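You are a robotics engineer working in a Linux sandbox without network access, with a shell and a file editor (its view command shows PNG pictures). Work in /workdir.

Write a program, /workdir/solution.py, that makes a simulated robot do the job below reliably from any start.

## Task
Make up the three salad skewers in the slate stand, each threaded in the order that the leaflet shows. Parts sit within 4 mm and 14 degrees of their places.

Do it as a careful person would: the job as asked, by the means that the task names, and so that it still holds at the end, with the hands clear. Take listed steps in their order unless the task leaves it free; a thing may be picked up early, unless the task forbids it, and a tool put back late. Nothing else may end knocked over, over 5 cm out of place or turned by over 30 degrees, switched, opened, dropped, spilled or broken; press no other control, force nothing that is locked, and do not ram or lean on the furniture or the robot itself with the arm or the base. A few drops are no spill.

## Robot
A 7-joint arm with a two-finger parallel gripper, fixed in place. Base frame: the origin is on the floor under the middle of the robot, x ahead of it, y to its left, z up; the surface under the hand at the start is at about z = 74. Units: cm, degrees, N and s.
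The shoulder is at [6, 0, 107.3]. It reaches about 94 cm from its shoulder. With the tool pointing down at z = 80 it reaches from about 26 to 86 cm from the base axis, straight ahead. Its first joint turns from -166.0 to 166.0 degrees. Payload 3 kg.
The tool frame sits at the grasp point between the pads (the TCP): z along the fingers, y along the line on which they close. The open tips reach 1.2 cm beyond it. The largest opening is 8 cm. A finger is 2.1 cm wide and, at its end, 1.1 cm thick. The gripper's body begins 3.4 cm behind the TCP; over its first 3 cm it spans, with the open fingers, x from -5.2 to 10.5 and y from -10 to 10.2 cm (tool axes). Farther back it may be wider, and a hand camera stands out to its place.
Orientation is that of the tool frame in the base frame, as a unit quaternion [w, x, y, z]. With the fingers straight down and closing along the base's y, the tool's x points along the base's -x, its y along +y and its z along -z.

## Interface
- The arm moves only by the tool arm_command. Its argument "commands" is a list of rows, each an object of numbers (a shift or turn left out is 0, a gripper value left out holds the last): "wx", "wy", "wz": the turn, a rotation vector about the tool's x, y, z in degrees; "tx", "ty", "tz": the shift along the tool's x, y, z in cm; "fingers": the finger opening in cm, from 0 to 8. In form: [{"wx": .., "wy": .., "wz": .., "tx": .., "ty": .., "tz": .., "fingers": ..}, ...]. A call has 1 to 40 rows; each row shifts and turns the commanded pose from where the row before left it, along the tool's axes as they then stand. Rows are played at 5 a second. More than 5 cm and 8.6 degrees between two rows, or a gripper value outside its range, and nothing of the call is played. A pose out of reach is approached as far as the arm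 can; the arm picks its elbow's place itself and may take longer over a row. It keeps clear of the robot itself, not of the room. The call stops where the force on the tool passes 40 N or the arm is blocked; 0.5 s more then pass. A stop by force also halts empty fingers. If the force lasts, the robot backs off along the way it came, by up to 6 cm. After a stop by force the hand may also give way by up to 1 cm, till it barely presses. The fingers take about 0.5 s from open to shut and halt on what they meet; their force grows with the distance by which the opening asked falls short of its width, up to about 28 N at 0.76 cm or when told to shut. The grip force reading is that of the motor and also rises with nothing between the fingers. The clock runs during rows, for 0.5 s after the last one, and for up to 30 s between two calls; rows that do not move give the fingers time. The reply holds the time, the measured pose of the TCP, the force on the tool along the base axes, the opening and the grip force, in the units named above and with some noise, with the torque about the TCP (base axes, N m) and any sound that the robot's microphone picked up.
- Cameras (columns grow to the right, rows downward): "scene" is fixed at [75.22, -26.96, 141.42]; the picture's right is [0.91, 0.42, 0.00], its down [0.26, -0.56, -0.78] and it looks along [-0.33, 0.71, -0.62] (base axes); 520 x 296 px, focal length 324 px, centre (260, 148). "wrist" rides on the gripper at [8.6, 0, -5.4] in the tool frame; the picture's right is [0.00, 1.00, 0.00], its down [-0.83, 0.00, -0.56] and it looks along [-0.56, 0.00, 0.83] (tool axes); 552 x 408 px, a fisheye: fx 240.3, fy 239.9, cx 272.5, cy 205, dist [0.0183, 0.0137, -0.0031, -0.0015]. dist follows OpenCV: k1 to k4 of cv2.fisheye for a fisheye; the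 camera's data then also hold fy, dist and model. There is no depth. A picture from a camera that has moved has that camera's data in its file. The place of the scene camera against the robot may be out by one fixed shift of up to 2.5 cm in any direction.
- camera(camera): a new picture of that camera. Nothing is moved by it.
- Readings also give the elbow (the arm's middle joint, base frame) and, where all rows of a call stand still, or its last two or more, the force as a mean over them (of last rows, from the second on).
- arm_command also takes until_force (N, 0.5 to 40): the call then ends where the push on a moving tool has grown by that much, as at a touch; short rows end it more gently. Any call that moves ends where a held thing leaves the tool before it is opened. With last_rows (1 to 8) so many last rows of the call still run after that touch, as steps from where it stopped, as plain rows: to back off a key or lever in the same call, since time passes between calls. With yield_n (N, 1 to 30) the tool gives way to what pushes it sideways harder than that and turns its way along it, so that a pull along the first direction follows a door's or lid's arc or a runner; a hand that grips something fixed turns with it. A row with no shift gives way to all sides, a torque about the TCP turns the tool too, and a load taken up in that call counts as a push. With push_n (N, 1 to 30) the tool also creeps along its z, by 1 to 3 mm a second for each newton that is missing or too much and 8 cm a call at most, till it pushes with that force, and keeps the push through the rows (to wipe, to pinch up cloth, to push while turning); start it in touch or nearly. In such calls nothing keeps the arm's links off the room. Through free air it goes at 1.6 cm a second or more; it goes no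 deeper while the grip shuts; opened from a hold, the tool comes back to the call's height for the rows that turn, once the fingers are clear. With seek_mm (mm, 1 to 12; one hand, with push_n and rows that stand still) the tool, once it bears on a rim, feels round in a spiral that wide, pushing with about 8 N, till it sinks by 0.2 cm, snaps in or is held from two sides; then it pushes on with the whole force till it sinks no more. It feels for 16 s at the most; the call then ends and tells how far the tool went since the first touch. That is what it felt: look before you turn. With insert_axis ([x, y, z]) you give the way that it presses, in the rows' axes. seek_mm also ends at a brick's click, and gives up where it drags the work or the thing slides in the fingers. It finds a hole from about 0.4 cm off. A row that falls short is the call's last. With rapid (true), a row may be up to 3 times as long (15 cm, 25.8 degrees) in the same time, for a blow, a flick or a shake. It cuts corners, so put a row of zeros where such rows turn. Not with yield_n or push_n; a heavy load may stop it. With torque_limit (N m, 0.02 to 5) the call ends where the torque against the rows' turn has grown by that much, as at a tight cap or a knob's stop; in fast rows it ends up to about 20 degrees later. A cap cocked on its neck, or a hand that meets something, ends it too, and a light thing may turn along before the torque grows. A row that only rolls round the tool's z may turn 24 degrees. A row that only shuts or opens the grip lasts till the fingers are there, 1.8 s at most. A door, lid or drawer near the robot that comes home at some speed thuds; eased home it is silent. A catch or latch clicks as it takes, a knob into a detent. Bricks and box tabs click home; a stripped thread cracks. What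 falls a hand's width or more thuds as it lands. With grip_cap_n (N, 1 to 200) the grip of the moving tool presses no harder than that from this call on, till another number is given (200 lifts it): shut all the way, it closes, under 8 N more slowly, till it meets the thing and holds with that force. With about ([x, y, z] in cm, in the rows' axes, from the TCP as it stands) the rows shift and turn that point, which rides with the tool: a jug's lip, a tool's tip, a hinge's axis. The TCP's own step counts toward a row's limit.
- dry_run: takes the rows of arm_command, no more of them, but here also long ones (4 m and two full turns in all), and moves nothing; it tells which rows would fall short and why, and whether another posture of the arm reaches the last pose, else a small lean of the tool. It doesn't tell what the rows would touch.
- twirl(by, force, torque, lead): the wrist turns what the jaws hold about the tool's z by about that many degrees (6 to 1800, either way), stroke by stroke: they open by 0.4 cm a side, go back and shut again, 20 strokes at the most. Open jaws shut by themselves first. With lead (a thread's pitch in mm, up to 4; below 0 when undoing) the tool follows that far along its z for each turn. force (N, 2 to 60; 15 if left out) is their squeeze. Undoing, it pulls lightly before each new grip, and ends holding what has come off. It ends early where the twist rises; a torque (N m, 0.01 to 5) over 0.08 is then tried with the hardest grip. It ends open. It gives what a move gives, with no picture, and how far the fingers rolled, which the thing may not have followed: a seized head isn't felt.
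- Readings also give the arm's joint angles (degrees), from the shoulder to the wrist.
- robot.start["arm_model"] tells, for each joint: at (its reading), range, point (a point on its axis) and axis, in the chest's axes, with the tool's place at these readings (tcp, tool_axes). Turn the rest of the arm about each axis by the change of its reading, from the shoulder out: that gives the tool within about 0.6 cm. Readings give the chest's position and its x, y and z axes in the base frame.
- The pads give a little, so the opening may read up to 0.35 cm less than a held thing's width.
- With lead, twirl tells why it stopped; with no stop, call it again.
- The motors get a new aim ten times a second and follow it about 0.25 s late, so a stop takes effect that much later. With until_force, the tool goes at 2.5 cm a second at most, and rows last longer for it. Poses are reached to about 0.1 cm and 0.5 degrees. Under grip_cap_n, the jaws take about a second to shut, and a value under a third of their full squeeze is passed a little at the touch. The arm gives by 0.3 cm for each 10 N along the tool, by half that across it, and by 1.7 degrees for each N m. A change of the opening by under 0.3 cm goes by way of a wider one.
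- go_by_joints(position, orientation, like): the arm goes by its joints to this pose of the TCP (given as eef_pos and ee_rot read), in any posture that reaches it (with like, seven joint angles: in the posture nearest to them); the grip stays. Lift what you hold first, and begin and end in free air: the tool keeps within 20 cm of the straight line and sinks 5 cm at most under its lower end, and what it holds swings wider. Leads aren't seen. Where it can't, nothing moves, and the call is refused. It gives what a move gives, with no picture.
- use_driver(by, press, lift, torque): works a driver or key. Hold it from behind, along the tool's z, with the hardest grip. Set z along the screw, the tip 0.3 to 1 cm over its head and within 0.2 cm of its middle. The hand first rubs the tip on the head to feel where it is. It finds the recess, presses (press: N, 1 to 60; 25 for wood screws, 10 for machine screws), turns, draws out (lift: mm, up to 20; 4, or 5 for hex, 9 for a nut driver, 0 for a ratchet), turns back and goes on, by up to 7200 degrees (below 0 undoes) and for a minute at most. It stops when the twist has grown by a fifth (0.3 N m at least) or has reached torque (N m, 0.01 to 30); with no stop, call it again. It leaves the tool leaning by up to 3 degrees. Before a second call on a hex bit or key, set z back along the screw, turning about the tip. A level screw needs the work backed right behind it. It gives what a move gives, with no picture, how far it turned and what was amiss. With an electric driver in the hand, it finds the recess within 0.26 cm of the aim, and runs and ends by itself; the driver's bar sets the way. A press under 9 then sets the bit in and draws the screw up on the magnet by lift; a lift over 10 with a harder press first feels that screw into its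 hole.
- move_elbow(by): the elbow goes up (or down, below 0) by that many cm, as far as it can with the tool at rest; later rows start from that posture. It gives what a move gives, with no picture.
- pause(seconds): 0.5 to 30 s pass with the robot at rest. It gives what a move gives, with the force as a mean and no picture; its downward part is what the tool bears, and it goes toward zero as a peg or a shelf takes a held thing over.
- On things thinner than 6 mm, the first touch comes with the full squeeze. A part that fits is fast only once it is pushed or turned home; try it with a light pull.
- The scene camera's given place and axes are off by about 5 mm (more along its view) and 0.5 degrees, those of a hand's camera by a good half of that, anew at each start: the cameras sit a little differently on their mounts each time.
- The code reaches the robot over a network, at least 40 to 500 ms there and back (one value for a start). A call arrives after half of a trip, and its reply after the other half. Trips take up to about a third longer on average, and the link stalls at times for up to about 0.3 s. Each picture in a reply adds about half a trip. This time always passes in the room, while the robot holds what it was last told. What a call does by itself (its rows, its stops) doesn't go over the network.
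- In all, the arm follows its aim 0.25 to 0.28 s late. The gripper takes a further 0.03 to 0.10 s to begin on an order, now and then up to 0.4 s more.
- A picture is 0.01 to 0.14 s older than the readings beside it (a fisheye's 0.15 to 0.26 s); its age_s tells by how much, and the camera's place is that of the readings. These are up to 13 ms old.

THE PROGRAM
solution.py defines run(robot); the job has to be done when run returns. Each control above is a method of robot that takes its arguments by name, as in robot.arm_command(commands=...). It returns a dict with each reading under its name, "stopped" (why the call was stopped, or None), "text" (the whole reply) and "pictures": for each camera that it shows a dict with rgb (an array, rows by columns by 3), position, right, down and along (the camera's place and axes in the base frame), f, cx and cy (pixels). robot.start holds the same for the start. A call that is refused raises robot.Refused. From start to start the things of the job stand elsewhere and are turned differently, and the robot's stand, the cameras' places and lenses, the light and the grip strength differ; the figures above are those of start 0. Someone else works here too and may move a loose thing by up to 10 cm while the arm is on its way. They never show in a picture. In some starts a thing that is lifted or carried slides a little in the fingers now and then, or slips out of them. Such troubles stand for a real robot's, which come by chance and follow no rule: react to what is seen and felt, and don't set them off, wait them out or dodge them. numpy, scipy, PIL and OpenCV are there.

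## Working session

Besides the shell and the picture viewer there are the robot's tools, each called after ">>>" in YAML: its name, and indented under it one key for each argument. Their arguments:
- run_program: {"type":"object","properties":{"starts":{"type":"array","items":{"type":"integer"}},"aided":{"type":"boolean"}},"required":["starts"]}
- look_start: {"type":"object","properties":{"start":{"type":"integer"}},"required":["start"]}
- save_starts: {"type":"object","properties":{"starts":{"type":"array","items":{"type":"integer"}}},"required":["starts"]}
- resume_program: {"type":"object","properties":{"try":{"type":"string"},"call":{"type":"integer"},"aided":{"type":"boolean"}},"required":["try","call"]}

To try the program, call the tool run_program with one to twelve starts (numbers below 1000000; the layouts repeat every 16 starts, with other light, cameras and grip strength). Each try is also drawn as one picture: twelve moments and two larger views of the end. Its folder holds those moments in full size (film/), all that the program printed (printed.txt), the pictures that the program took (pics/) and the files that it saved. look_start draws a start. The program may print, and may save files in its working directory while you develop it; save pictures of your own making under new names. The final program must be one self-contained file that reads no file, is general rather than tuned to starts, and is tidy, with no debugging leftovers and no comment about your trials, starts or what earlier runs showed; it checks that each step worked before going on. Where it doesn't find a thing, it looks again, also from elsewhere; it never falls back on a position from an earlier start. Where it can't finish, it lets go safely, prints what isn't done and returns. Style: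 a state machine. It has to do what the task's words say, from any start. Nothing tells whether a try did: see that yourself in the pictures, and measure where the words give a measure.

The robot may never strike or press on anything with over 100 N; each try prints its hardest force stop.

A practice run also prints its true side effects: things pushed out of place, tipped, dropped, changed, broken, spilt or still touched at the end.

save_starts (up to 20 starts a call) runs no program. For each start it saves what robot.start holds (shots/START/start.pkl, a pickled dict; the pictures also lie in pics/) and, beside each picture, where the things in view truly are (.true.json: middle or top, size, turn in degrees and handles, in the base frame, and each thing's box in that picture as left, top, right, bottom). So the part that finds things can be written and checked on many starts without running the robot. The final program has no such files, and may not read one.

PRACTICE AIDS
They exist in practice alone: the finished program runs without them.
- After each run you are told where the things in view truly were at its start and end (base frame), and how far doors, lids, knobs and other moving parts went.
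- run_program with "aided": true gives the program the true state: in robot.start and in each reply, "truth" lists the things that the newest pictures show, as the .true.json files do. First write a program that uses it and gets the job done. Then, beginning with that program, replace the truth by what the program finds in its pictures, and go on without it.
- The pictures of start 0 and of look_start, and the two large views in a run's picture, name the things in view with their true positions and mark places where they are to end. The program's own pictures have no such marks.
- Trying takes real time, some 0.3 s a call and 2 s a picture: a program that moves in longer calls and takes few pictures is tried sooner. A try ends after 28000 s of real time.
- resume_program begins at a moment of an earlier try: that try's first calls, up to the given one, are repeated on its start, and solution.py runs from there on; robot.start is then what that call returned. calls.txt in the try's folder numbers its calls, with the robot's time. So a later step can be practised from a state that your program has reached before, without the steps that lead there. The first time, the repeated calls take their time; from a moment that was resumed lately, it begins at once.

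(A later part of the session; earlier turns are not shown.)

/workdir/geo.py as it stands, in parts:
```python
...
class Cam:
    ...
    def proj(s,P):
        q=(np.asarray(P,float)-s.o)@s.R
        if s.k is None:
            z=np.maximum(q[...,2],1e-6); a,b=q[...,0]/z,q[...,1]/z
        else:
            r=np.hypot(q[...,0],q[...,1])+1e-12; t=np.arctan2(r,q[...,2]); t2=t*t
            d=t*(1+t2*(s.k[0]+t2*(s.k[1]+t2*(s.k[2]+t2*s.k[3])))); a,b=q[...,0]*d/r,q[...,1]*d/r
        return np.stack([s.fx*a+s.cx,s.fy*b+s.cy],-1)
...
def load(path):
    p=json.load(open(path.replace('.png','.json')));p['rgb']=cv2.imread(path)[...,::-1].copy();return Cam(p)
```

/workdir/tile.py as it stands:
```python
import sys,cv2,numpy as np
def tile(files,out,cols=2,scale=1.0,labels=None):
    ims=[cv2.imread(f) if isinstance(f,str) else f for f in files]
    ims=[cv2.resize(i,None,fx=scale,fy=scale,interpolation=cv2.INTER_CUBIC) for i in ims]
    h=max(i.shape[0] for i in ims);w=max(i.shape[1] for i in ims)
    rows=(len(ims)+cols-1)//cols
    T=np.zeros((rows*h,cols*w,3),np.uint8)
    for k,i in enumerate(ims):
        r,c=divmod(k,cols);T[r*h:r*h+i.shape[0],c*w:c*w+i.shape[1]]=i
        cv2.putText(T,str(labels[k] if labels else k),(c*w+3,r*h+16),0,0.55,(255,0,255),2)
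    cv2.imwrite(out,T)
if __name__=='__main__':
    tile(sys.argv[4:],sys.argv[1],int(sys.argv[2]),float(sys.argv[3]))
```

```bash
cd /workdir; cat > lib0.py <<'E'
np.set_printoptions(precision=2,suppress=True,linewidth=160)
CAM_P=np.array([8.6,0,-5.4]); CAM_R=np.array([[0,1,0],[-0.8256,0,-0.5642],[-0.5642,0,0.8256]]).T
def qR(q): return Rot.from_quat([q[1],q[2],q[3],q[0]]).as_matrix()
def down(yaw,pitch=0.0,roll=0.0):
    """yaw: heading of the tool's -x; pitch leans the fingers forward."""
    return (Rot.from_euler('z',yaw,degrees=True)*Rot.from_euler('y',180-pitch,degrees=True)*Rot.from_euler('x',roll,degrees=True)).as_matrix()
class Arm:
    def __init__(s,robot):
        s.r=robot; s.take(robot.start); s.f=8.0
    def take(s,rep):
        if 'eef_pos' in rep:
            s.rep=rep; s.p=np.array(rep['eef_pos'],float); s.R=qR(rep['ee_rot'])
        return rep
    def rows(s,way,step=4.0,turn=7.5,fingers=None):
        p,R=s.p,s.R; out=[]
        for p1,R1 in way:
            p1=np.asarray(p1,float); R1=R if R1 is None else R1
            w=Rot.from_matrix(R.T@R1).as_rotvec()
            n=max(1,int(np.ceil(max(np.linalg.norm(p1-p)/step,np.degrees(np.linalg.norm(w))/turn))))
            for i in range(n):
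                Ri=R@Rot.from_rotvec(w*i/n).as_matrix(); t=Ri.T@(p1-p)/n; d=np.degrees(w/n)
                row=dict(zip(('tx','ty','tz','wx','wy','wz'),map(float,(*t,*d))))
                if fingers is not None: row['fingers']=float(fingers)
                out.append(row)
            p,R=p1,R1
        return out
    def go(s,p,R=None,step=4.0,turn=7.5,fingers=None,still=0,**k):
        rows=s.rows([(p,R)],step,turn,fingers)+[{'tx':0.0}]*still
        for i in range(0,len(rows),40):
            rep=s.take(s.r.arm_command(commands=rows[i:i+40],**k))
            if rep['stopped']: print('STOP',rep['stopped']); break
        return rep
    def grip(s,w,n=3,**k):
        return s.take(s.r.arm_command(commands=[{'fingers':float(w)}]+[{'tx':0.0}]*n,**k))
    def look(s,cam='wrist'):
        rep=s.take(s.r.camera(camera=cam)); return Cam(rep['pictures'][cam])
    def aim(s,target,dist,yaw,pitch,**k):
        R=down(yaw,pitch); o=np.asarray(target,float)-dist*(R@CAM_R[:,2])
        return s.go(o-R@CAM_P,R,**k)
    def say(s,tag=''):
        r=s.rep; print(tag,'t',r['clock'],'p',s.p,'F',r['wrist_force'],'T',r['torque'],'gap',r['finger_gap'],'gf',r['grip_force'],'J',r.get('joint angles'),r['stopped'])
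E
cat > mk.sh <<'E'
cat geo.py lib0.py "$@" > solution.py
E
cat > e1.py <<'E'
def run(robot):
    a=Arm(robot)
    C=np.array([57,78,87.5]); u=np.array([0.777,-0.63,0]); up=np.array([0.63*0.5,0.777*0.5,0.866])
    r=a.aim(C,30,51,26,still=2); a.say(); print(r['text'], r.keys(), r['pictures'].keys()); a.look()
    for du,dv in ((-12,5),(0,5),(12,5),(12,-7),(0,-7),(-12,-7)):
        a.aim(C+du*u+dv*up,17,51,26,still=2); a.say(); c=a.look()
    a.aim(C,30,51,26)
    a.go([25,50,108],down(51))
    a.aim([30,54,78],22,51,0,still=2);a.say();a.look()
    a.go([14,58,100],down(90),still=2);a.say();a.look()
    a.go([16,62,95],down(-21+180),still=2);a.say();a.look()
    a.go([16,62,105],down(90))
    a.go([45,34,100],down(45))
    a.go([45.6,34.4,83],down(45),still=2);a.say();a.look()
    a.go([39.3,28.4,83],down(45),still=2);a.say();a.look()
    a.go([49.4,41.1,81],down(45),still=2);a.say();a.look()
    a.go([55.6,50.1,81],down(45),still=2);a.say();a.look()
    a.go([41.9,54.2,83],down(45),still=2);a.say();a.look()
    print(robot.camera(camera='scene')['text'])
E
sh mk.sh e1.py
```

```text
(no output)
```

>>> run_program:
  starts: [0]
  aided: true

```text
start 0: the program ran to its end; ended at 44 s after 35 calls; force stops 0; side effects: none; picture: runs/003_start0/film.png
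truly, at the start (base frame, cm): steel skewer middle [12.4, 61.1, 82.5], turned 69.0 degrees; steel skewer middle [14.0, 65.3, 82.5], turned 69.0 degrees; steel skewer middle [15.6, 69.5, 82.5], turned 69.0 degrees; cucumber chunk middle [55.6, 50.1, 75.9], turned -80.0 degrees; cheese cube middle [79.0, 36.8, 75.0], turned 164.0 degrees; cherry tomato middle [54.7, 39.3, 76.3], turned -171.0 degrees; carrot chunk middle [50.8, 14.7, 74.6], turned -68.0 degrees; black olive middle [49.4, 41.1, 76.2], turned -125.0 degrees; carrot chunk middle [63.3, 12.8, 74.6], turned -3.0 degrees; cherry tomato middle [45.6, 34.4, 76.3], turned -79.0 degrees; cucumber chunk middle [72.0, 48.1, 74.7], turned 110.0 degrees; black olive middle [42.9, 24.3, 75.0], turned 156.0 degrees; cheese cube middle [41.9, 54.2, 75.0], turned 12.0 degrees; cheese cube middle [55.9, 18.4, 76.2], turned -35.0 degrees; black olive middle [55.9, 27.8, 76.2], turned 175.0 degrees; carrot chunk middle [39.3, 28.4, 75.2], turned -42.0 degrees
truly, at the end (base frame, cm): steel skewer middle [12.4, 61.1, 82.5], turned 69.0 degrees; steel skewer middle [14.0, 65.3, 82.5], turned 69.0 degrees; cucumber chunk middle [55.6, 50.1, 75.9], turned -80.0 degrees; cheese cube middle [79.0, 36.8, 75.0], turned 164.0 degrees; cherry tomato middle [54.7, 39.3, 76.3], turned -171.0 degrees; carrot chunk middle [50.8, 14.7, 74.6], turned -68.0 degrees; black olive middle [49.4, 41.1, 76.2], turned -125.0 degrees; carrot chunk middle [63.3, 12.8, 74.6], turned -3.0 degrees; cherry tomato middle [45.6, 34.4, 76.3], turned -79.0 degrees; cucumber chunk middle [72.0, 48.1, 74.7], turned 110.0 degrees; black olive middle [42.9, 24.3, 75.0], turned 156.0 degrees; cheese cube middle [41.9, 54.2, 75.0], turned 12.0 degrees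; cheese cube middle [55.9, 18.4, 76.2], turned -35.0 degrees; black olive middle [55.9, 27.8, 76.2], turned 175.0 degrees; carrot chunk middle [39.3, 28.4, 75.2], turned -42.0 degrees; cucumber chunk middle [63.3, 46.9, 75.9], turned -99.0 degrees
0.22]
torque: [0.02, 0.03, -0.01]
finger_gap: 7.99
grip_force: 0.1
joint angles: [50.6, 31.5, 9.2, 91.0, -14.0, 32.7, 16.5]
elbow: [19.98, 18.78, 130.05]
joints allow a turn about the tool's z of: [140.0, -250.0]
chest position: [0.01, -0.02, 107.29]
chest axes: [[1.0, 0.0, 0.0], [0.0, 1.0, 0.0], [0.0, 0.0, 1.0]] dict_keys(['stopped', 'text', 'clock', 'eef_pos', 'ee_rot', 'wrist_force', 'mean force', 'torque', 'finger_gap', 'grip_force', 'joint angles', 'elbow', "joints allow a turn about the tool's z of", 'chest position', 'chest axes', 'truth', 'pictures']) dict_keys([])
 t 4.7 p [46.44 78.53 99.97] F [-1.0, 0.2, 0.3] T [0.03, 0.02, -0.01] gap 7.99 gf 0.0 J [61.7, 69.1, 7.3, 27.3, -14.1, 58.7, 16.4] None
 t 5.8 p [47.42 78.14 99.79] F [0.4, 0.0, -1.4] T [0.01, 0.03, 0.04] gap 7.99 gf 0.1 J [61.1, 68.8, 6.5, 28.3, -13.0, 57.8, 15.6] None
 t 7.6 p [54.49 74.24 99.32] F [-0.3, 0.2, -0.6] T [-0.02, -0.01, 0.06] gap 7.99 gf 0.1 J [55.6, 70.0, 5.9, 26.9, -9.0, 57.0, 8.5] None
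 t 10.1 p [61.21 63.98 88.63] F [0.7, 0.8, -1.0] T [0.0, 0.04, 0.01] gap 7.99 gf 0.0 J [40.3, 57.7, 13.1, 66.5, -16.6, 31.2, 5.9] None
 t 12.3 p [51.87 71.7  89.07] F [-0.3, 0.7, -0.2] T [0.0, 0.01, 0.0] gap 7.99 gf 0.0 J [51.1, 58.8, 10.3, 62.9, -18.3, 34.0, 16.3] None
 t 14.2 p [42.53 79.03 88.71] F [0.4, -0.2, -0.1] T [0.01, -0.02, -0.02] gap 7.99 gf 0.0 J [62.1, 65.7, 7.6, 50.0, -19.6, 40.2, 25.0] None
 t 20.6 p [27.51 51.13 90.48] F [0.5, -0.3, 0.5] T [0.01, 0.01, -0.03] gap 7.99 gf 0.0 J [47.9, 15.6, 19.3, 126.1, -8.1, 39.4, 21.9] None
 t 23.2 p [14.2  58.26 99.88] F [0.6, -0.5, 0.2] T [-0.01, -0.03, -0.01] gap 7.99 gf 0.0 J [52.8, 13.0, 30.6, 114.9, -8.1, 54.2, -2.5] None
 t 26.6 p [15.82 62.06 95.08] F [0.4, 0.5, -0.9] T [-0.01, 0.0, 0.02] gap 7.99 gf 0.0 J [47.1, 26.1, 37.3, 107.5, -19.5, 52.9, -65.5] None
 t 34.5 p [45.72 34.22 82.85] F [0.5, 0.2, 0.1] T [-0.01, 0.0, 0.01] gap 7.99 gf 0.1 J [30.2, 20.9, 9.8, 132.2, -8.1, 27.4, 1.9] None
 t 36.5 p [39.32 28.54 83.13] F [0.2, -0.1, -0.3] T [-0.02, 0.02, 0.0] gap 7.99 gf 0.0 J [28.3, 10.7, 11.2, 149.0, -6.5, 20.5, 0.1] None
 t 38.8 p [49.32 41.08 80.96] F [0.2, 0.2, -0.6] T [-0.05, -0.01, 0.01] gap 7.99 gf 0.1 J [35.1, 31.9, 8.1, 116.4, -7.6, 32.0, 3.7] None
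 t 40.8 p [55.69 49.73 81.07] F [0.1, -0.4, 0.4] T [-0.01, -0.03, 0.02] gap 7.99 gf 0.1 J [38.3, 46.6, 7.9, 88.8, -7.8, 45.0, 4.5] None
 t 42.9 p [42.06 54.46 83.04] F [-0.5, 0.0, -0.2] T [0.0, 0.0, -0.06] gap 7.99 gf 0.1 J [47.6, 37.0, 9.6, 103.1, -9.2, 40.7, 17.1] None
taken
```

```bash
cd /workdir; ls runs/003_start0 runs/003_start0/pics; cat runs/003_start0/calls.txt | cut -c1-200 | head -12; f=$(ls runs/003_start0/pics/*wrist.png); set -- $f; python3 tile.py v/a.png 2 1.7 $2 $3 $4 $5;  python3 tile.py v/b.png 2 1.7 $6 $7 $8 $9
```

```text
runs/003_start0:
calls.txt
film
film.png
pics
printed.txt
solution.py

runs/003_start0/pics:
000_scene.json
000_scene.png
000_wrist.json
000_wrist.png
002_wrist.json
002_wrist.png
004_wrist.json
004_wrist.png
007_wrist.json
007_wrist.png
009_wrist.json
009_wrist.png
011_wrist.json
011_wrist.png
014_wrist.json
014_wrist.png
016_wrist.json
016_wrist.png
021_wrist.json
021_wrist.png
023_wrist.json
023_wrist.png
026_wrist.json
026_wrist.png
031_wrist.json
031_wrist.png
033_wrist.json
033_wrist.png
036_wrist.json
036_wrist.png
038_wrist.json
038_wrist.png
040_wrist.json
040_wrist.png
041_scene.json
041_scene.png
1 2.7 s arm_command
2 2.8 s camera
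3 4.7 s arm_command
4 4.8 s camera
5 5.8 s arm_command
6 6.0 s camera
7 7.6 s arm_command
8 7.8 s camera
9 10.1 s arm_command
10 10.3 s camera
11 12.3 s arm_command
12 12.4 s camera
```

View /workdir/v/a.png

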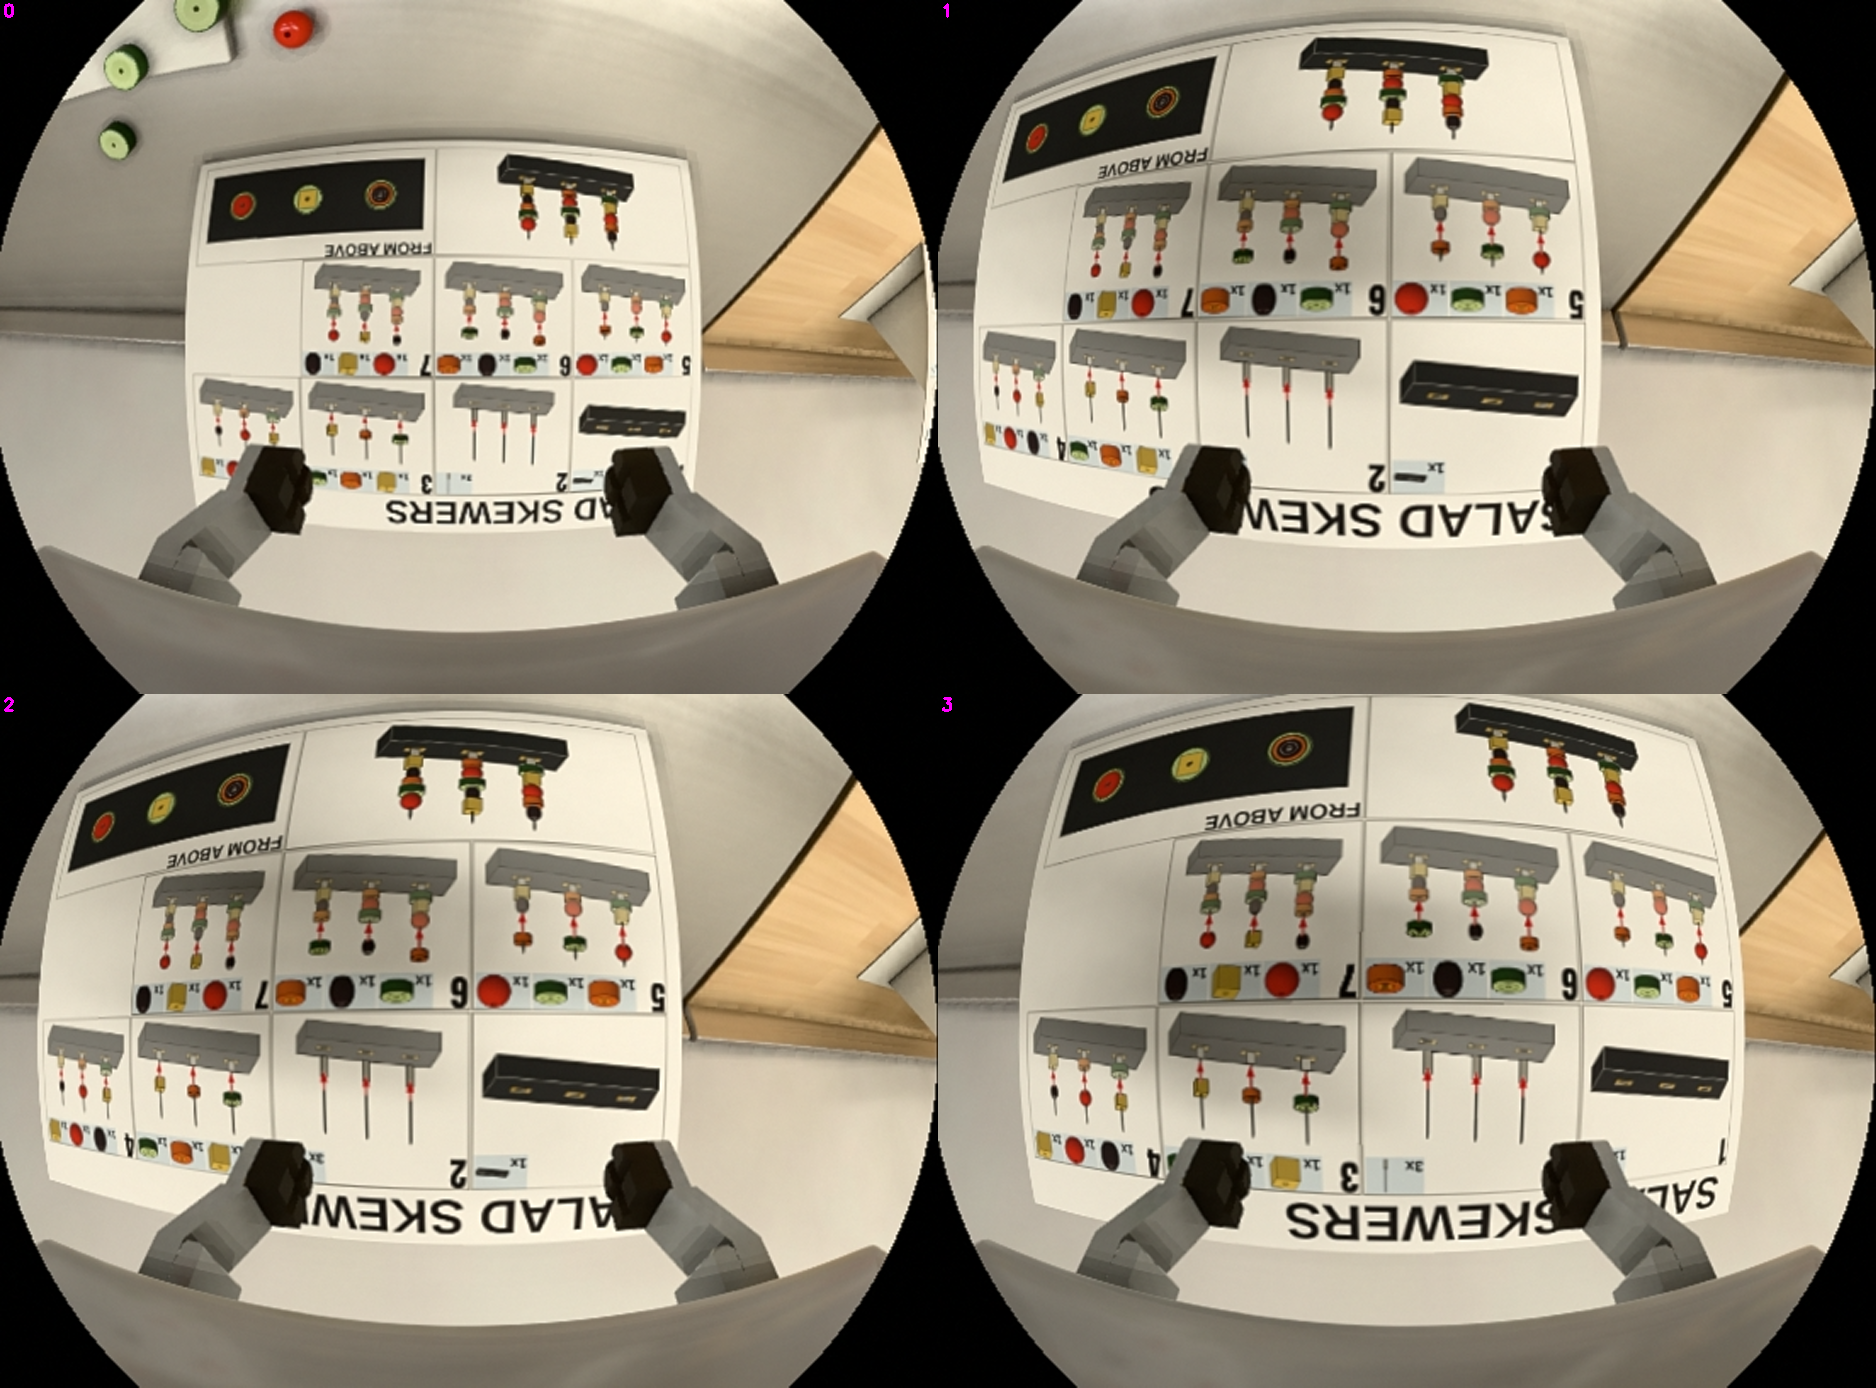

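```bash
cd /workdir; cat > rect.py <<'E'
from geo import *
from scipy.optimize import minimize
D='runs/003_start0/pics/'
cs=[load(D+f'{n:03d}_wrist.png') for n in (2,4,7,9,11,14,16)]
C=np.array([57,78,87.5])
def plane(x):
    R=Rot.from_euler('ZY',[x[0],x[1]],degrees=True).as_matrix()
    n=R[:,0];u=-R[:,1];v=R[:,2]
    return C+x[2]*n,u,v
def rect(c,x,s=10,W=50,H=38):
    o,u,v=plane(x);U,V=np.meshgrid(np.arange(-W/2,W/2,1/s),np.arange(H/2,-H/2,-1/s))
    uv=c.proj(o+U[...,None]*u+V[...,None]*v).astype(np.float32)
    return cv2.remap(c.rgb,uv[...,0],uv[...,1],cv2.INTER_CUBIC)
def cost(x,b):
    I=[cv2.GaussianBlur(rect(cs[i],x,5)[60:160,30:220].mean(2),(0,0),b) for i in (0,1,3,5)]
    I=[(i-i.mean())/i.std() for i in I];return np.var(I,0).mean()
x=[51,30,0]
for b in (6,3,1): x=minimize(cost,x,args=(b,),method='Nelder-Mead',options=dict(initial_simplex=np.array(x)+np.vstack([np.zeros(3),np.eye(3)*b/2]))).x;print(x,cost(x,b))
A=rect(cs[3],x,32);B=rect(cs[5],x,32);A[760:]=B[760:]
cv2.imwrite('v/a.png',A[...,::-1]);print(plane(x))
E
python3 rect.py; set -- $(ls runs/003_start0/pics/*wrist.png); python3 tile.py v/b.png 2 1.7 ${9} ${10} ${11} ${12};python3 tile.py v/c.png 2 1.7 ${13} ${14} ${15} ${16}
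```

```text
[47.84987536 33.80064791 -1.34765782] 0.0940218206650222
[49.34997969 33.22339492 -1.28206216] 0.10856243327802925
[50.59664456 30.23595677 -1.43860345] 0.1123531027945909
(array([56.2110408 , 77.03962003, 88.22442637]), array([ 7.72696400e-01, -6.34775766e-01,  2.77555756e-17]), array([0.3196491 , 0.38910073, 0.86395895]))
```

View /workdir/v/a.png

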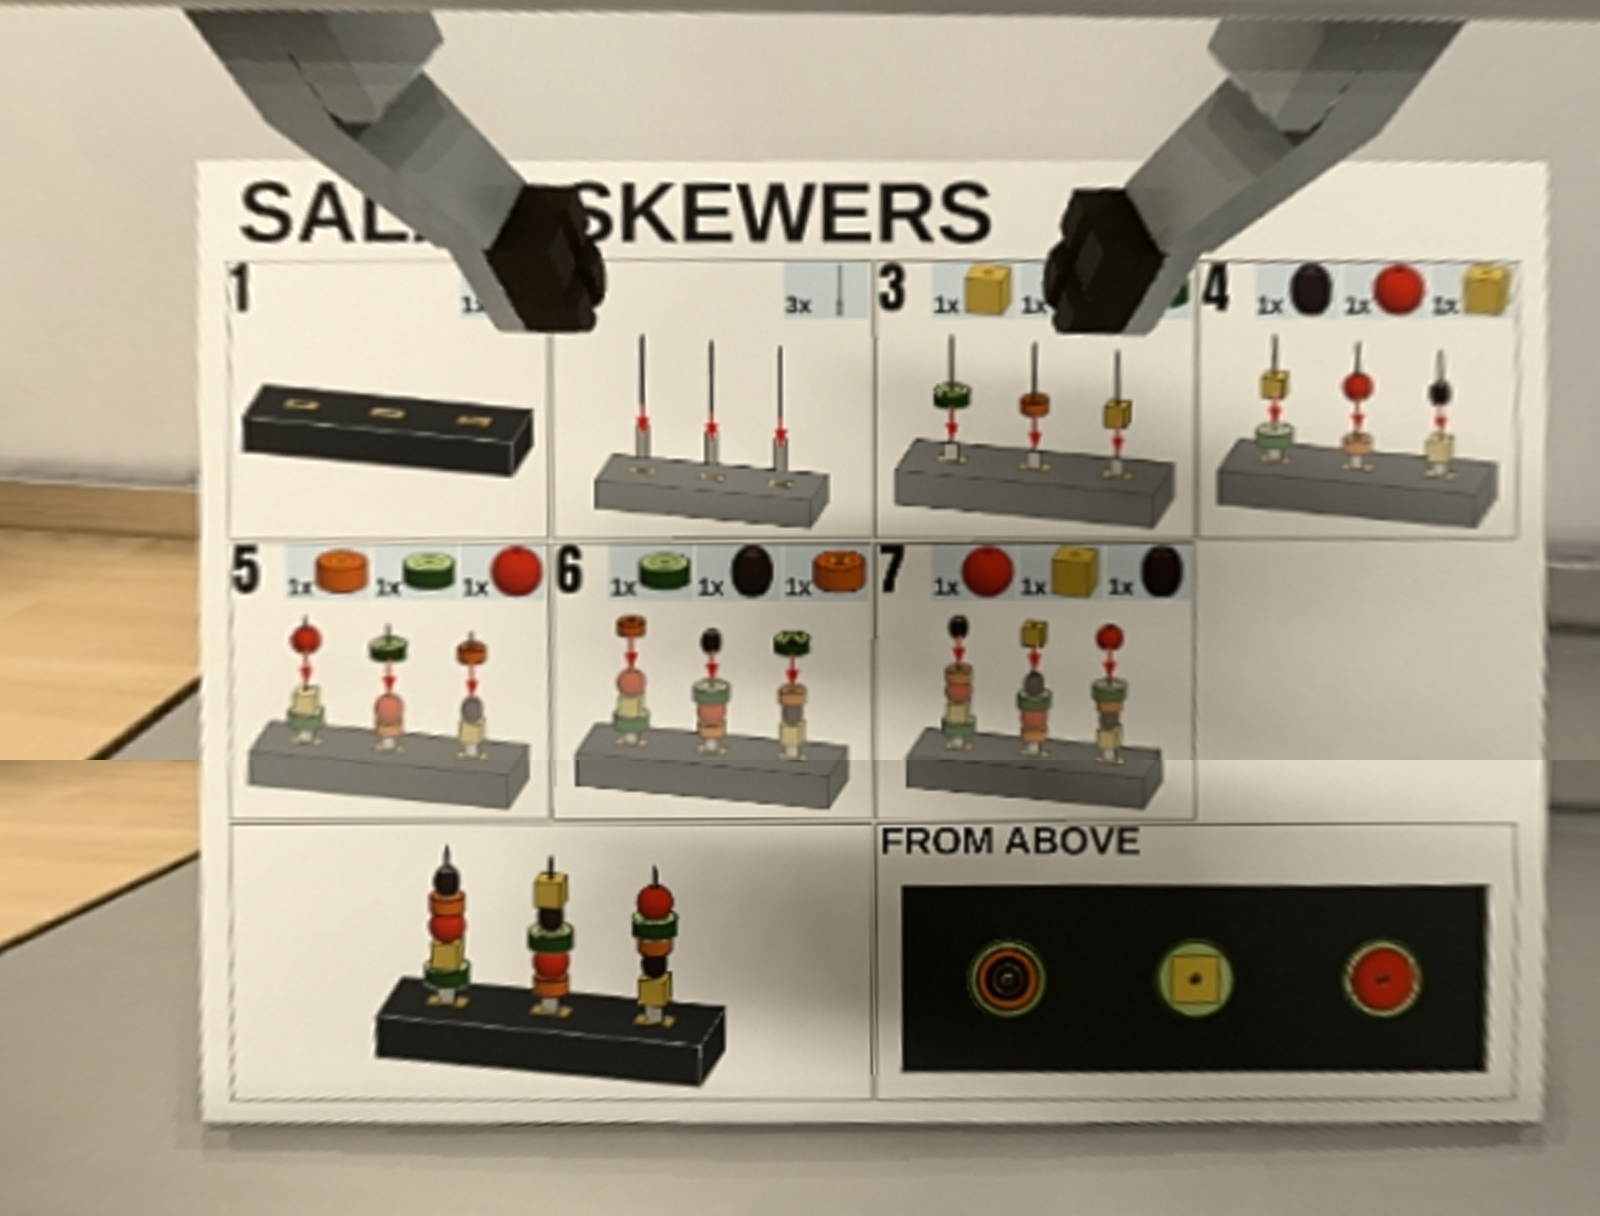

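View /workdir/v/b.png

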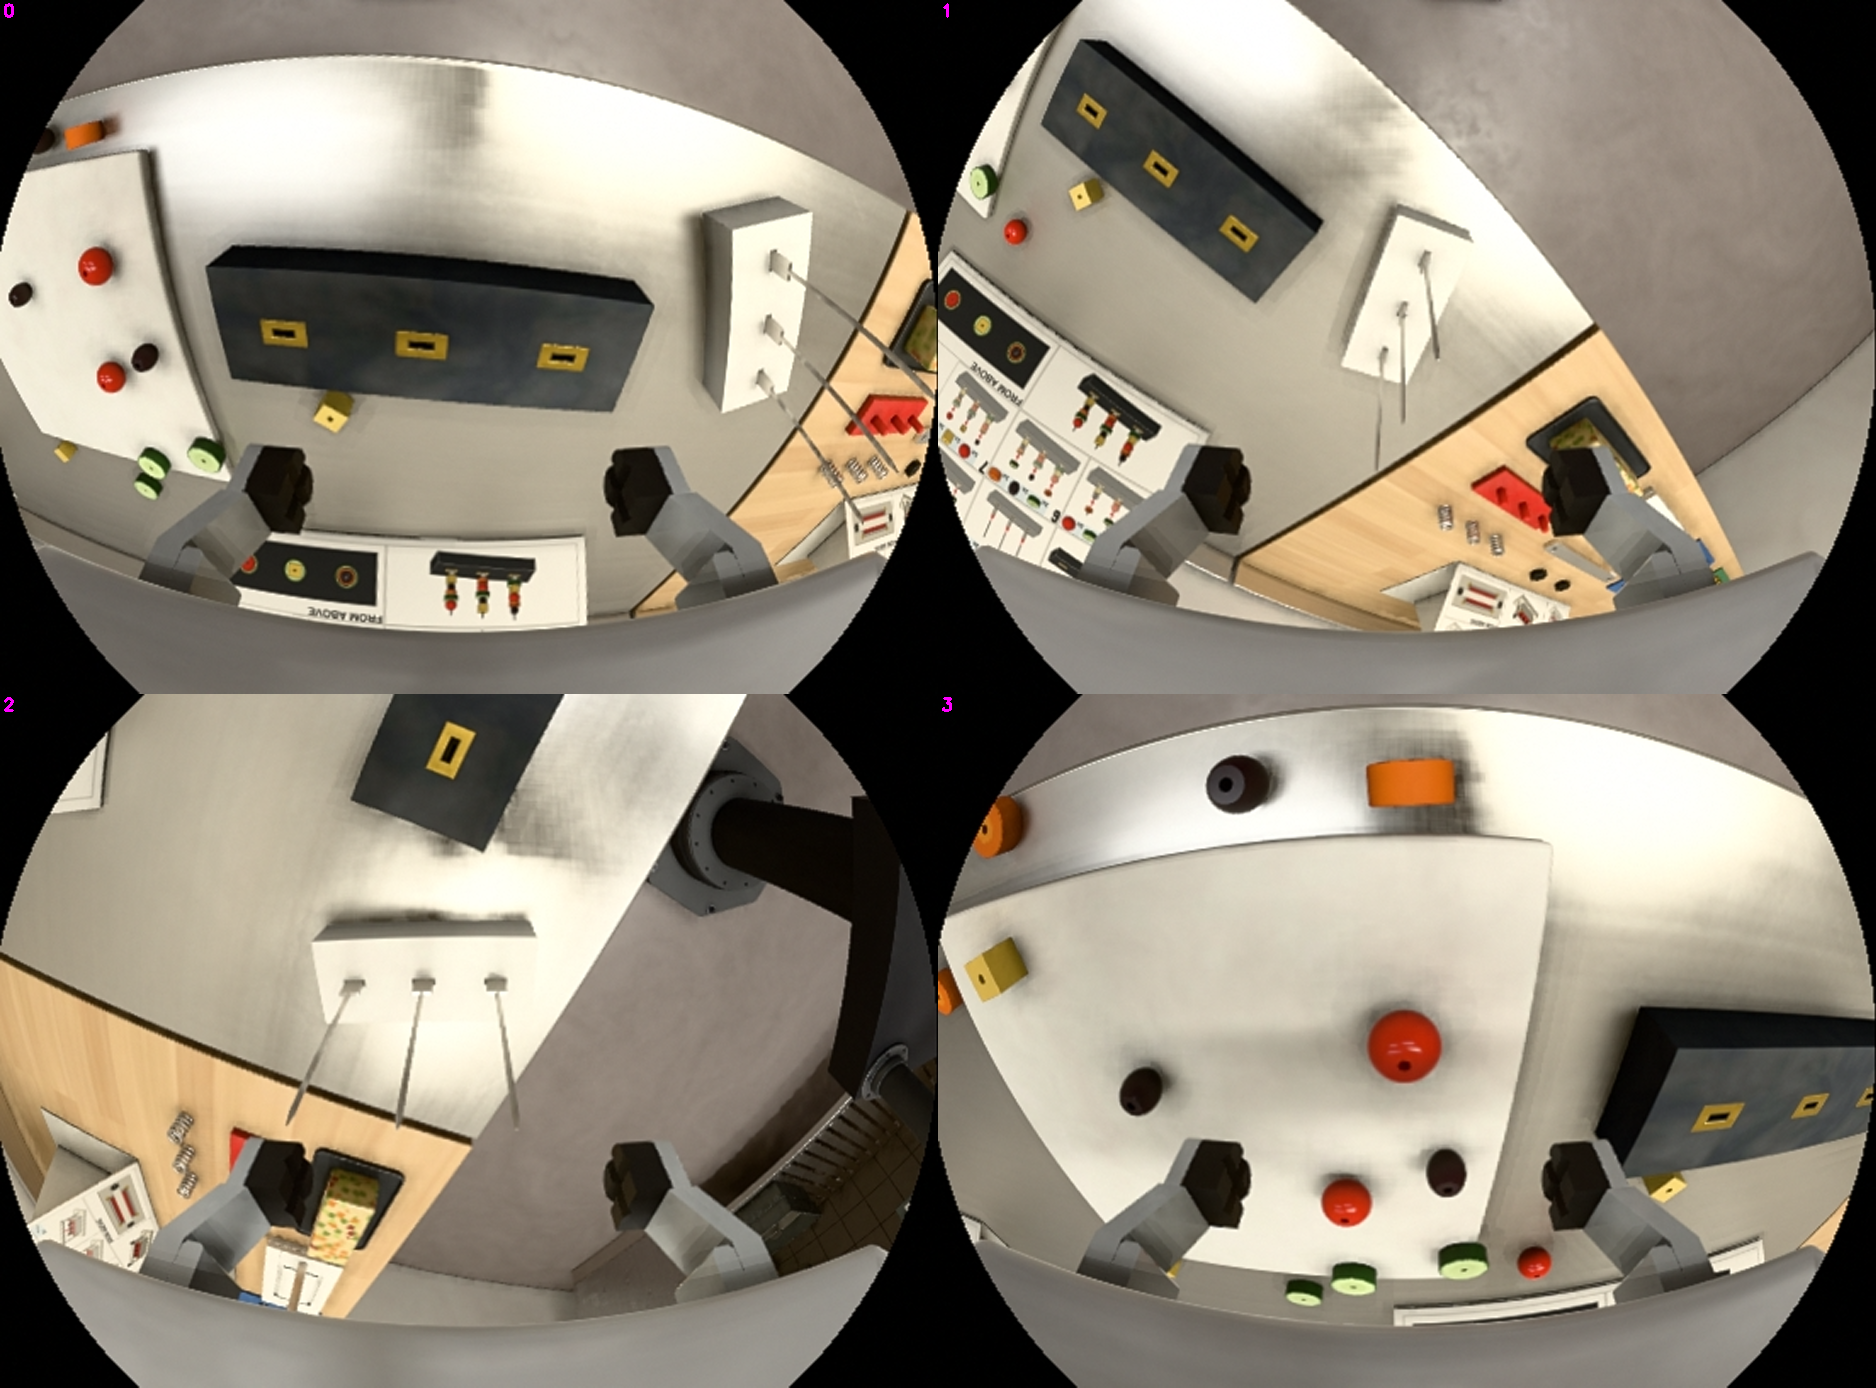

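View /workdir/v/c.png

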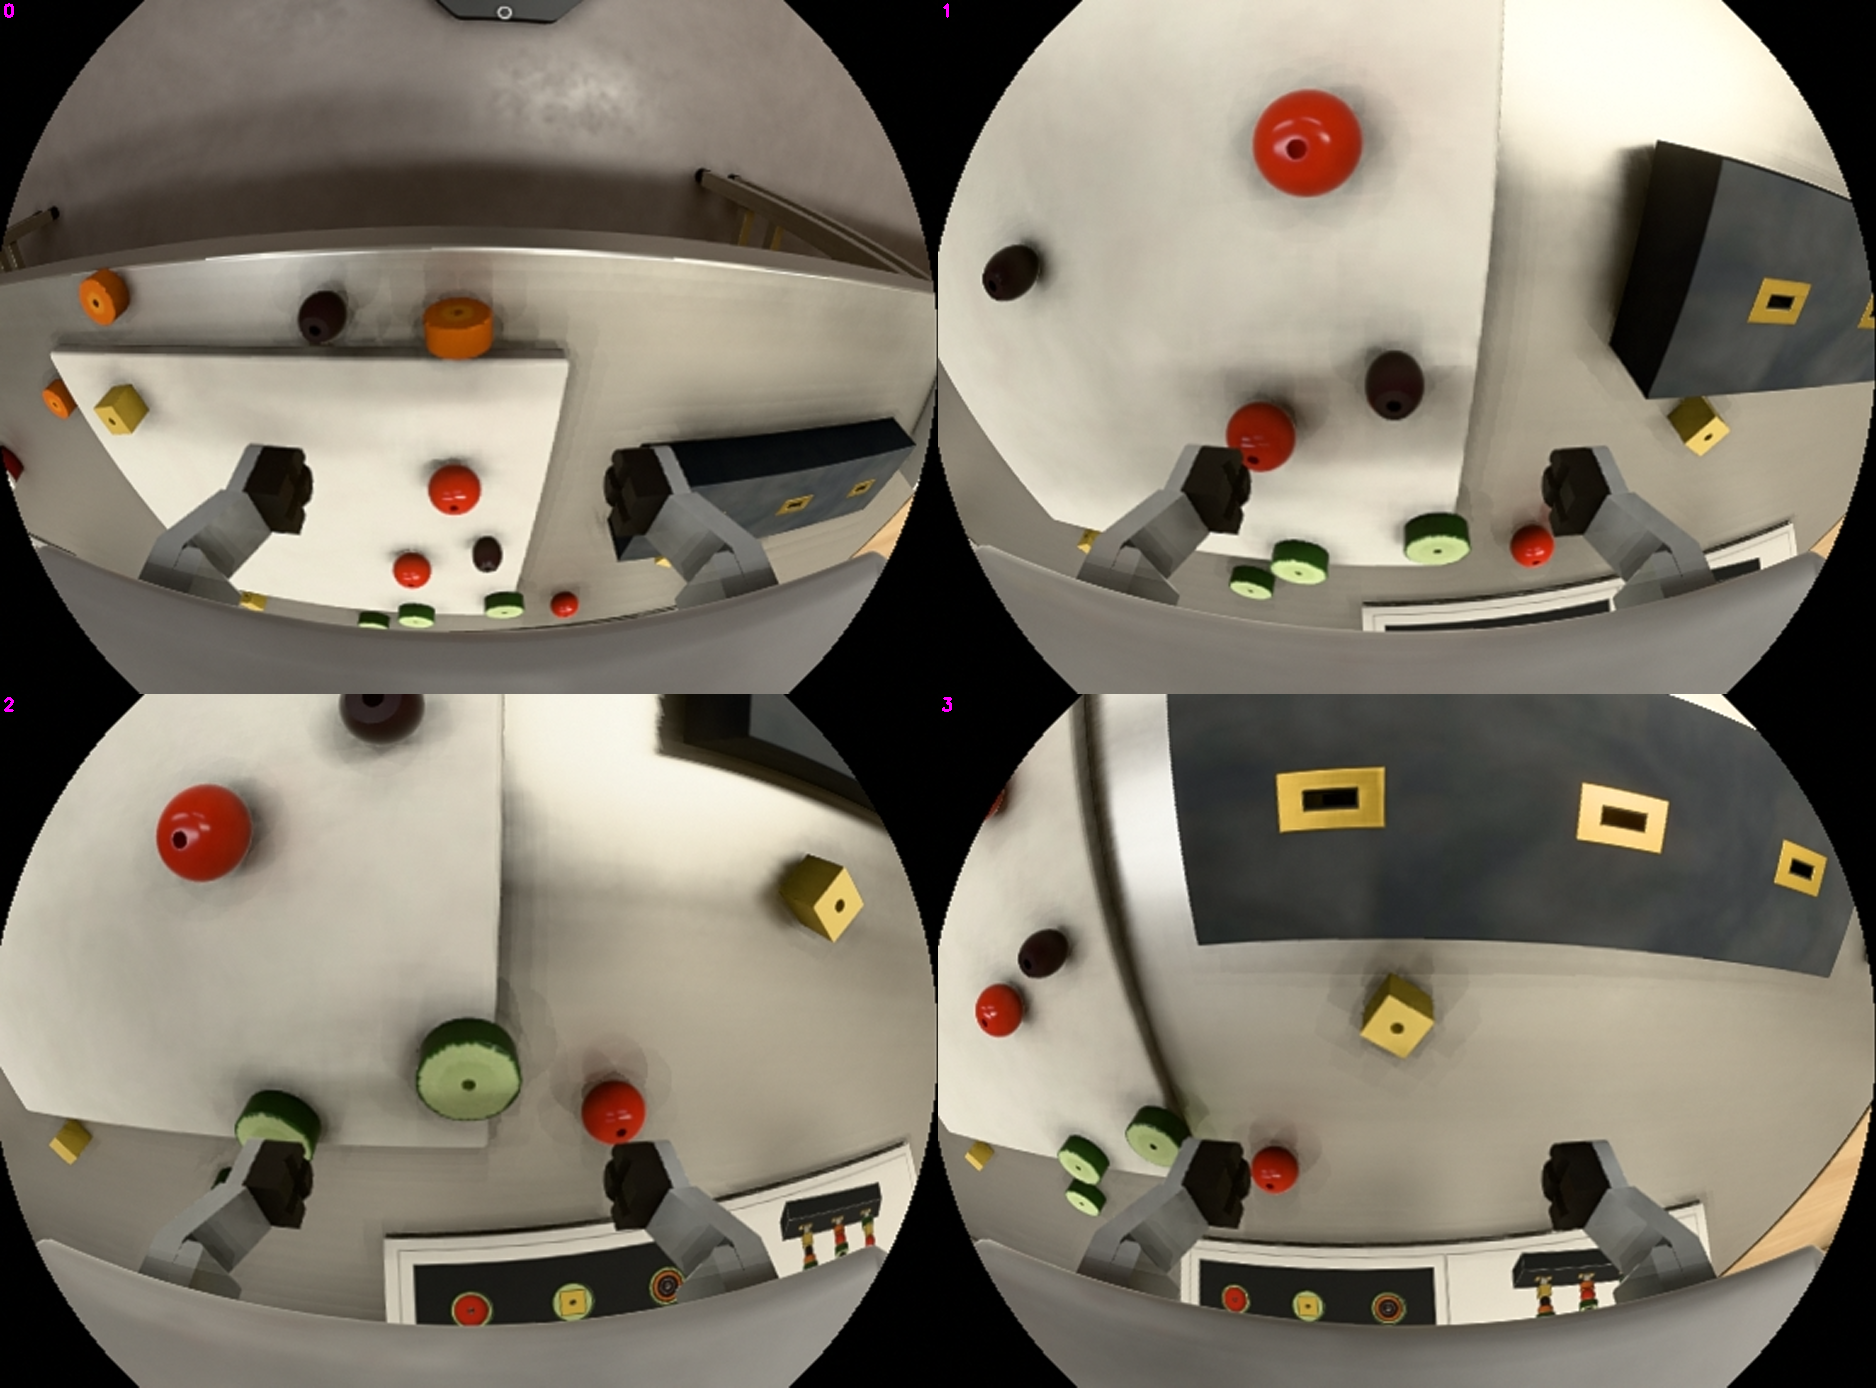

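```bash
cd /workdir; cat > leaf_all.py <<'E'
from geo import *
from tile import tile
A=cv2.imread('v/a.png'); cv2.imwrite('v/leaflet.png',A)
ref=cv2.resize(A,None,fx=0.25,fy=0.25,interpolation=cv2.INTER_AREA)
sift=cv2.SIFT_create(contrastThreshold=0.02); sift=cv2.AffineFeature_create(sift)
m=np.zeros(ref.shape[:2],np.uint8);m[40:280,50:386]=255
k0,d0=sift.detectAndCompute(ref,m); out=[]
for s in range(16):
    I=cv2.imread(f'shots/{s}/pics/000_scene.png');I2=cv2.resize(I,None,fx=1.5,fy=1.5,interpolation=cv2.INTER_CUBIC)
    k,d=sift.detectAndCompute(I2,None)
    ms=[a for a,b in cv2.FlannBasedMatcher().knnMatch(d0,d,2) if a.distance<0.85*b.distance]
    H,_=cv2.findHomography(np.float32([k0[a.queryIdx].pt for a in ms])*4,np.float32([k[a.trainIdx].pt for a in ms]),cv2.RANSAC,3)
    W=cv2.warpPerspective(I2,H,(1600,1216),flags=cv2.WARP_INVERSE_MAP|cv2.INTER_CUBIC)
    out.append(W[160:1130,200:1550])
tile(out,'v/a.png',4,0.35)
E
python3 leaf_all.py
cat > e2.py <<'E'
def run(robot):
    a=Arm(robot)
    S=np.array([30.6,53.5,78])
    for yaw,pitch,d in ((45,0,22),(0,0,20),(-35,0,20),(45,-25,20),(45,20,18),(90,0,20),(125,0,20),(45,0,15),(45,-20,14)):
        a.aim(S,d,yaw,pitch,still=3); a.say(); a.look()
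    a.go([30,50,102],down(90))
    K=np.array([14.0,65.3,90])
    a.go(K+[0,0,8],down(159),still=3); a.say(); a.look()
    a.go(K+[0,0,1.5],down(159),still=3); a.say(); a.look()
    a.go(K+[0,0,8],down(159),still=3)
    a.go(K+[0,0,8],down(69),still=3)
    a.go([12.4,61.1,91.5],down(69),still=3); a.say(); a.look()
    a.go([12.4,61.1,88.5],down(69),still=3); a.say(); a.look()
    a.grip(0,4);a.say(); a.look()
    a.go([12.4,61.1,95],down(69),step=1,still=3); a.say(); a.look()
    a.go([23.0,57,96],down(45+90),step=2,still=3); a.say(); a.look(); a.look('scene')
    print(a.rep['truth'])
    a.go([23.0,57,96],down(45),step=2,still=3); a.say(); a.look(); a.look('scene')
E
sh mk.sh e2.py
```

```text
(no output)
```

>>> run_program:
  starts: [0]
  aided: true

```text
start 0: the program ran to its end; ended at 57 s after 39 calls; force stops 0; side effects: skewer is still touched; picture: runs/004_start0/film.png
truly, at the start (base frame, cm): steel skewer middle [12.4, 61.1, 82.5], turned 69.0 degrees; steel skewer middle [14.0, 65.3, 82.5], turned 69.0 degrees; steel skewer middle [15.6, 69.5, 82.5], turned 69.0 degrees; cucumber chunk middle [55.6, 50.1, 75.9], turned -80.0 degrees; cheese cube middle [79.0, 36.8, 75.0], turned 164.0 degrees; cherry tomato middle [54.7, 39.3, 76.3], turned -171.0 degrees; carrot chunk middle [50.8, 14.7, 74.6], turned -68.0 degrees; black olive middle [49.4, 41.1, 76.2], turned -125.0 degrees; carrot chunk middle [63.3, 12.8, 74.6], turned -3.0 degrees; cherry tomato middle [45.6, 34.4, 76.3], turned -79.0 degrees; cucumber chunk middle [72.0, 48.1, 74.7], turned 110.0 degrees; black olive middle [42.9, 24.3, 75.0], turned 156.0 degrees; cheese cube middle [41.9, 54.2, 75.0], turned 12.0 degrees; cheese cube middle [55.9,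 18.4, 76.2], turned -35.0 degrees; black olive middle [55.9, 27.8, 76.2], turned 175.0 degrees; carrot chunk middle [39.3, 28.4, 75.2], turned -42.0 degrees
truly, at the end (base frame, cm): steel skewer middle [23.1, 57.1, 89.9], turned 46.0 degrees; steel skewer middle [14.0, 65.3, 82.5], turned 69.0 degrees; steel skewer middle [15.6, 69.5, 82.5], turned 69.0 degrees; cucumber chunk middle [55.6, 50.1, 75.9], turned -80.0 degrees; cheese cube middle [79.0, 36.8, 75.0], turned 164.0 degrees; cherry tomato middle [54.7, 39.3, 76.3], turned -171.0 degrees; carrot chunk middle [50.8, 14.7, 74.6], turned -68.0 degrees; black olive middle [49.4, 41.1, 76.2], turned -125.0 degrees; carrot chunk middle [63.3, 12.8, 74.6], turned -3.0 degrees; cherry tomato middle [45.6, 34.4, 76.3], turned -79.0 degrees; cucumber chunk middle [72.0, 48.1, 74.7], turned 110.0 degrees; black olive middle [42.9, 24.3, 75.0], turned 156.0 degrees; cheese cube middle [41.9, 54.2, 75.0], turned 12.0 degrees; cheese cube middle [55.9, 18.4, 76.2], turned -35.0 degrees; black olive middle [55.9, 27.8, 76.2], turned 175.0 degrees; carrot chunk middle [39.3, 28.4, 75.2], turned -42.0 degrees
1] gap 0.21 gf 27.7 J [64.2, 20.7, 21.2, 111.0, -9.3, 50.2, 21.2] None
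 t 51.9 p [23.01 56.85 95.81] F [0.8, -0.3, -0.6] T [0.02, 0.01, -0.01] gap 0.21 gf 28.1 J [48.9, 16.7, 25.5, 116.0, -9.4, 49.2, -55.0] None
[{'name': 'steel skewer', 'centre': [23.0, 56.9, 89.6], 'size': [1.2, 0.3, 15.0], 'yaw': 135.0, 'tilt': 0, 'foot_top_z': [82.1, 97.1]}, {'name': 'steel skewer', 'centre': [14.0, 65.3, 82.5], 'size': [1.2, 0.3, 15.0], 'yaw': 69.0, 'tilt': 0, 'foot_top_z': [75.0, 90.0]}, {'name': 'cucumber chunk', 'centre': [55.6, 50.1, 75.9], 'size': [3.4, 3.4, 1.4], 'yaw': -80.0, 'tilt': 0, 'foot_top_z': [75.2, 76.6]}, {'name': 'cheese cube', 'centre': [79.0, 36.8, 75.0], 'size': [2.0, 2.0, 2.0], 'yaw': 164.0, 'tilt': 90, 'foot_top_z': [74.0, 76.0]}, {'name': 'cherry tomato', 'centre': [54.7, 39.3, 76.3], 'size': [2.6, 2.6, 2.3], 'yaw': -171.0, 'tilt': 0, 'foot_top_z': [75.2, 77.5]}, {'name': 'carrot chunk', 'centre': [50.8, 14.7, 74.6], 'size': [2.6, 2.6, 1.3], 'yaw': -68.0, 'tilt': 0, 'foot_top_z': [74.0, 75.3]}, {'name': 'black olive', 'centre': [49.4, 41.1, 76.2], 'size': [1.9, 1.9, 2.1], 'yaw': -125.0, 'tilt': 0, 'foot_top_z': [75.2, 77.3]}, {'name': 'carrot chunk', 'centre': [63.3, 12.8, 74.6], 'size': [2.6, 2.6, 1.3], 'yaw': -3.0, 'tilt': 0, 'foot_top_z': [74.0, 75.3]}, {'name': 'cherry tomato', 'centre': [45.6, 34.4, 76.3], 'size': [2.6, 2.6, 2.3], 'yaw': -79.0, 'tilt': 0, 'foot_top_z': [75.2, 77.5]}, {'name': 'cucumber chunk', 'centre': [72.0, 48.1, 74.7], 'size': [3.4, 3.4, 1.4], 'yaw': 110.0, 'tilt': 0, 'foot_top_z': [74.0, 75.4]}, {'name': 'black olive', 'centre': [42.9, 24.3, 75.0], 'size': [1.9, 1.9, 2.1], 'yaw': 156.0, 'tilt': 0, 'foot_top_z': [74.0, 76.1]}, {'name': 'cheese cube', 'centre': [41.9, 54.2, 75.0], 'size': [2.0, 2.0, 2.0], 'yaw': 12.0, 'tilt': 0, 'foot_top_z': [74.0, 76.0]}, {'name': 'cheese cube', 'centre': [55.9, 18.4,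 76.2], 'size': [2.0, 2.0, 2.0], 'yaw': -35.0, 'tilt': 0, 'foot_top_z': [75.2, 77.2]}, {'name': 'black olive', 'centre': [55.9, 27.8, 76.2], 'size': [1.9, 1.9, 2.1], 'yaw': 175.0, 'tilt': 0, 'foot_top_z': [75.2, 77.3]}, {'name': 'carrot chunk', 'centre': [39.3, 28.4, 75.2], 'size': [2.6, 2.6, 1.3], 'yaw': -42.0, 'tilt': 90, 'foot_top_z': [73.5, 76.9]}, {'name': 'cucumber chunk', 'centre': [63.3, 46.9, 75.9], 'size': [3.4, 3.4, 1.4], 'yaw': -99.0, 'tilt': 0, 'foot_top_z': [75.2, 76.6]}]
 t 56.2 p [23.03 57.05 96.1 ] F [0.7, 0.4, -0.3] T [0.04, -0.01, 0.0] gap 0.21 gf 28.0 J [58.4, 15.7, 15.6, 115.6, -5.6, 49.2, 31.7] None
```

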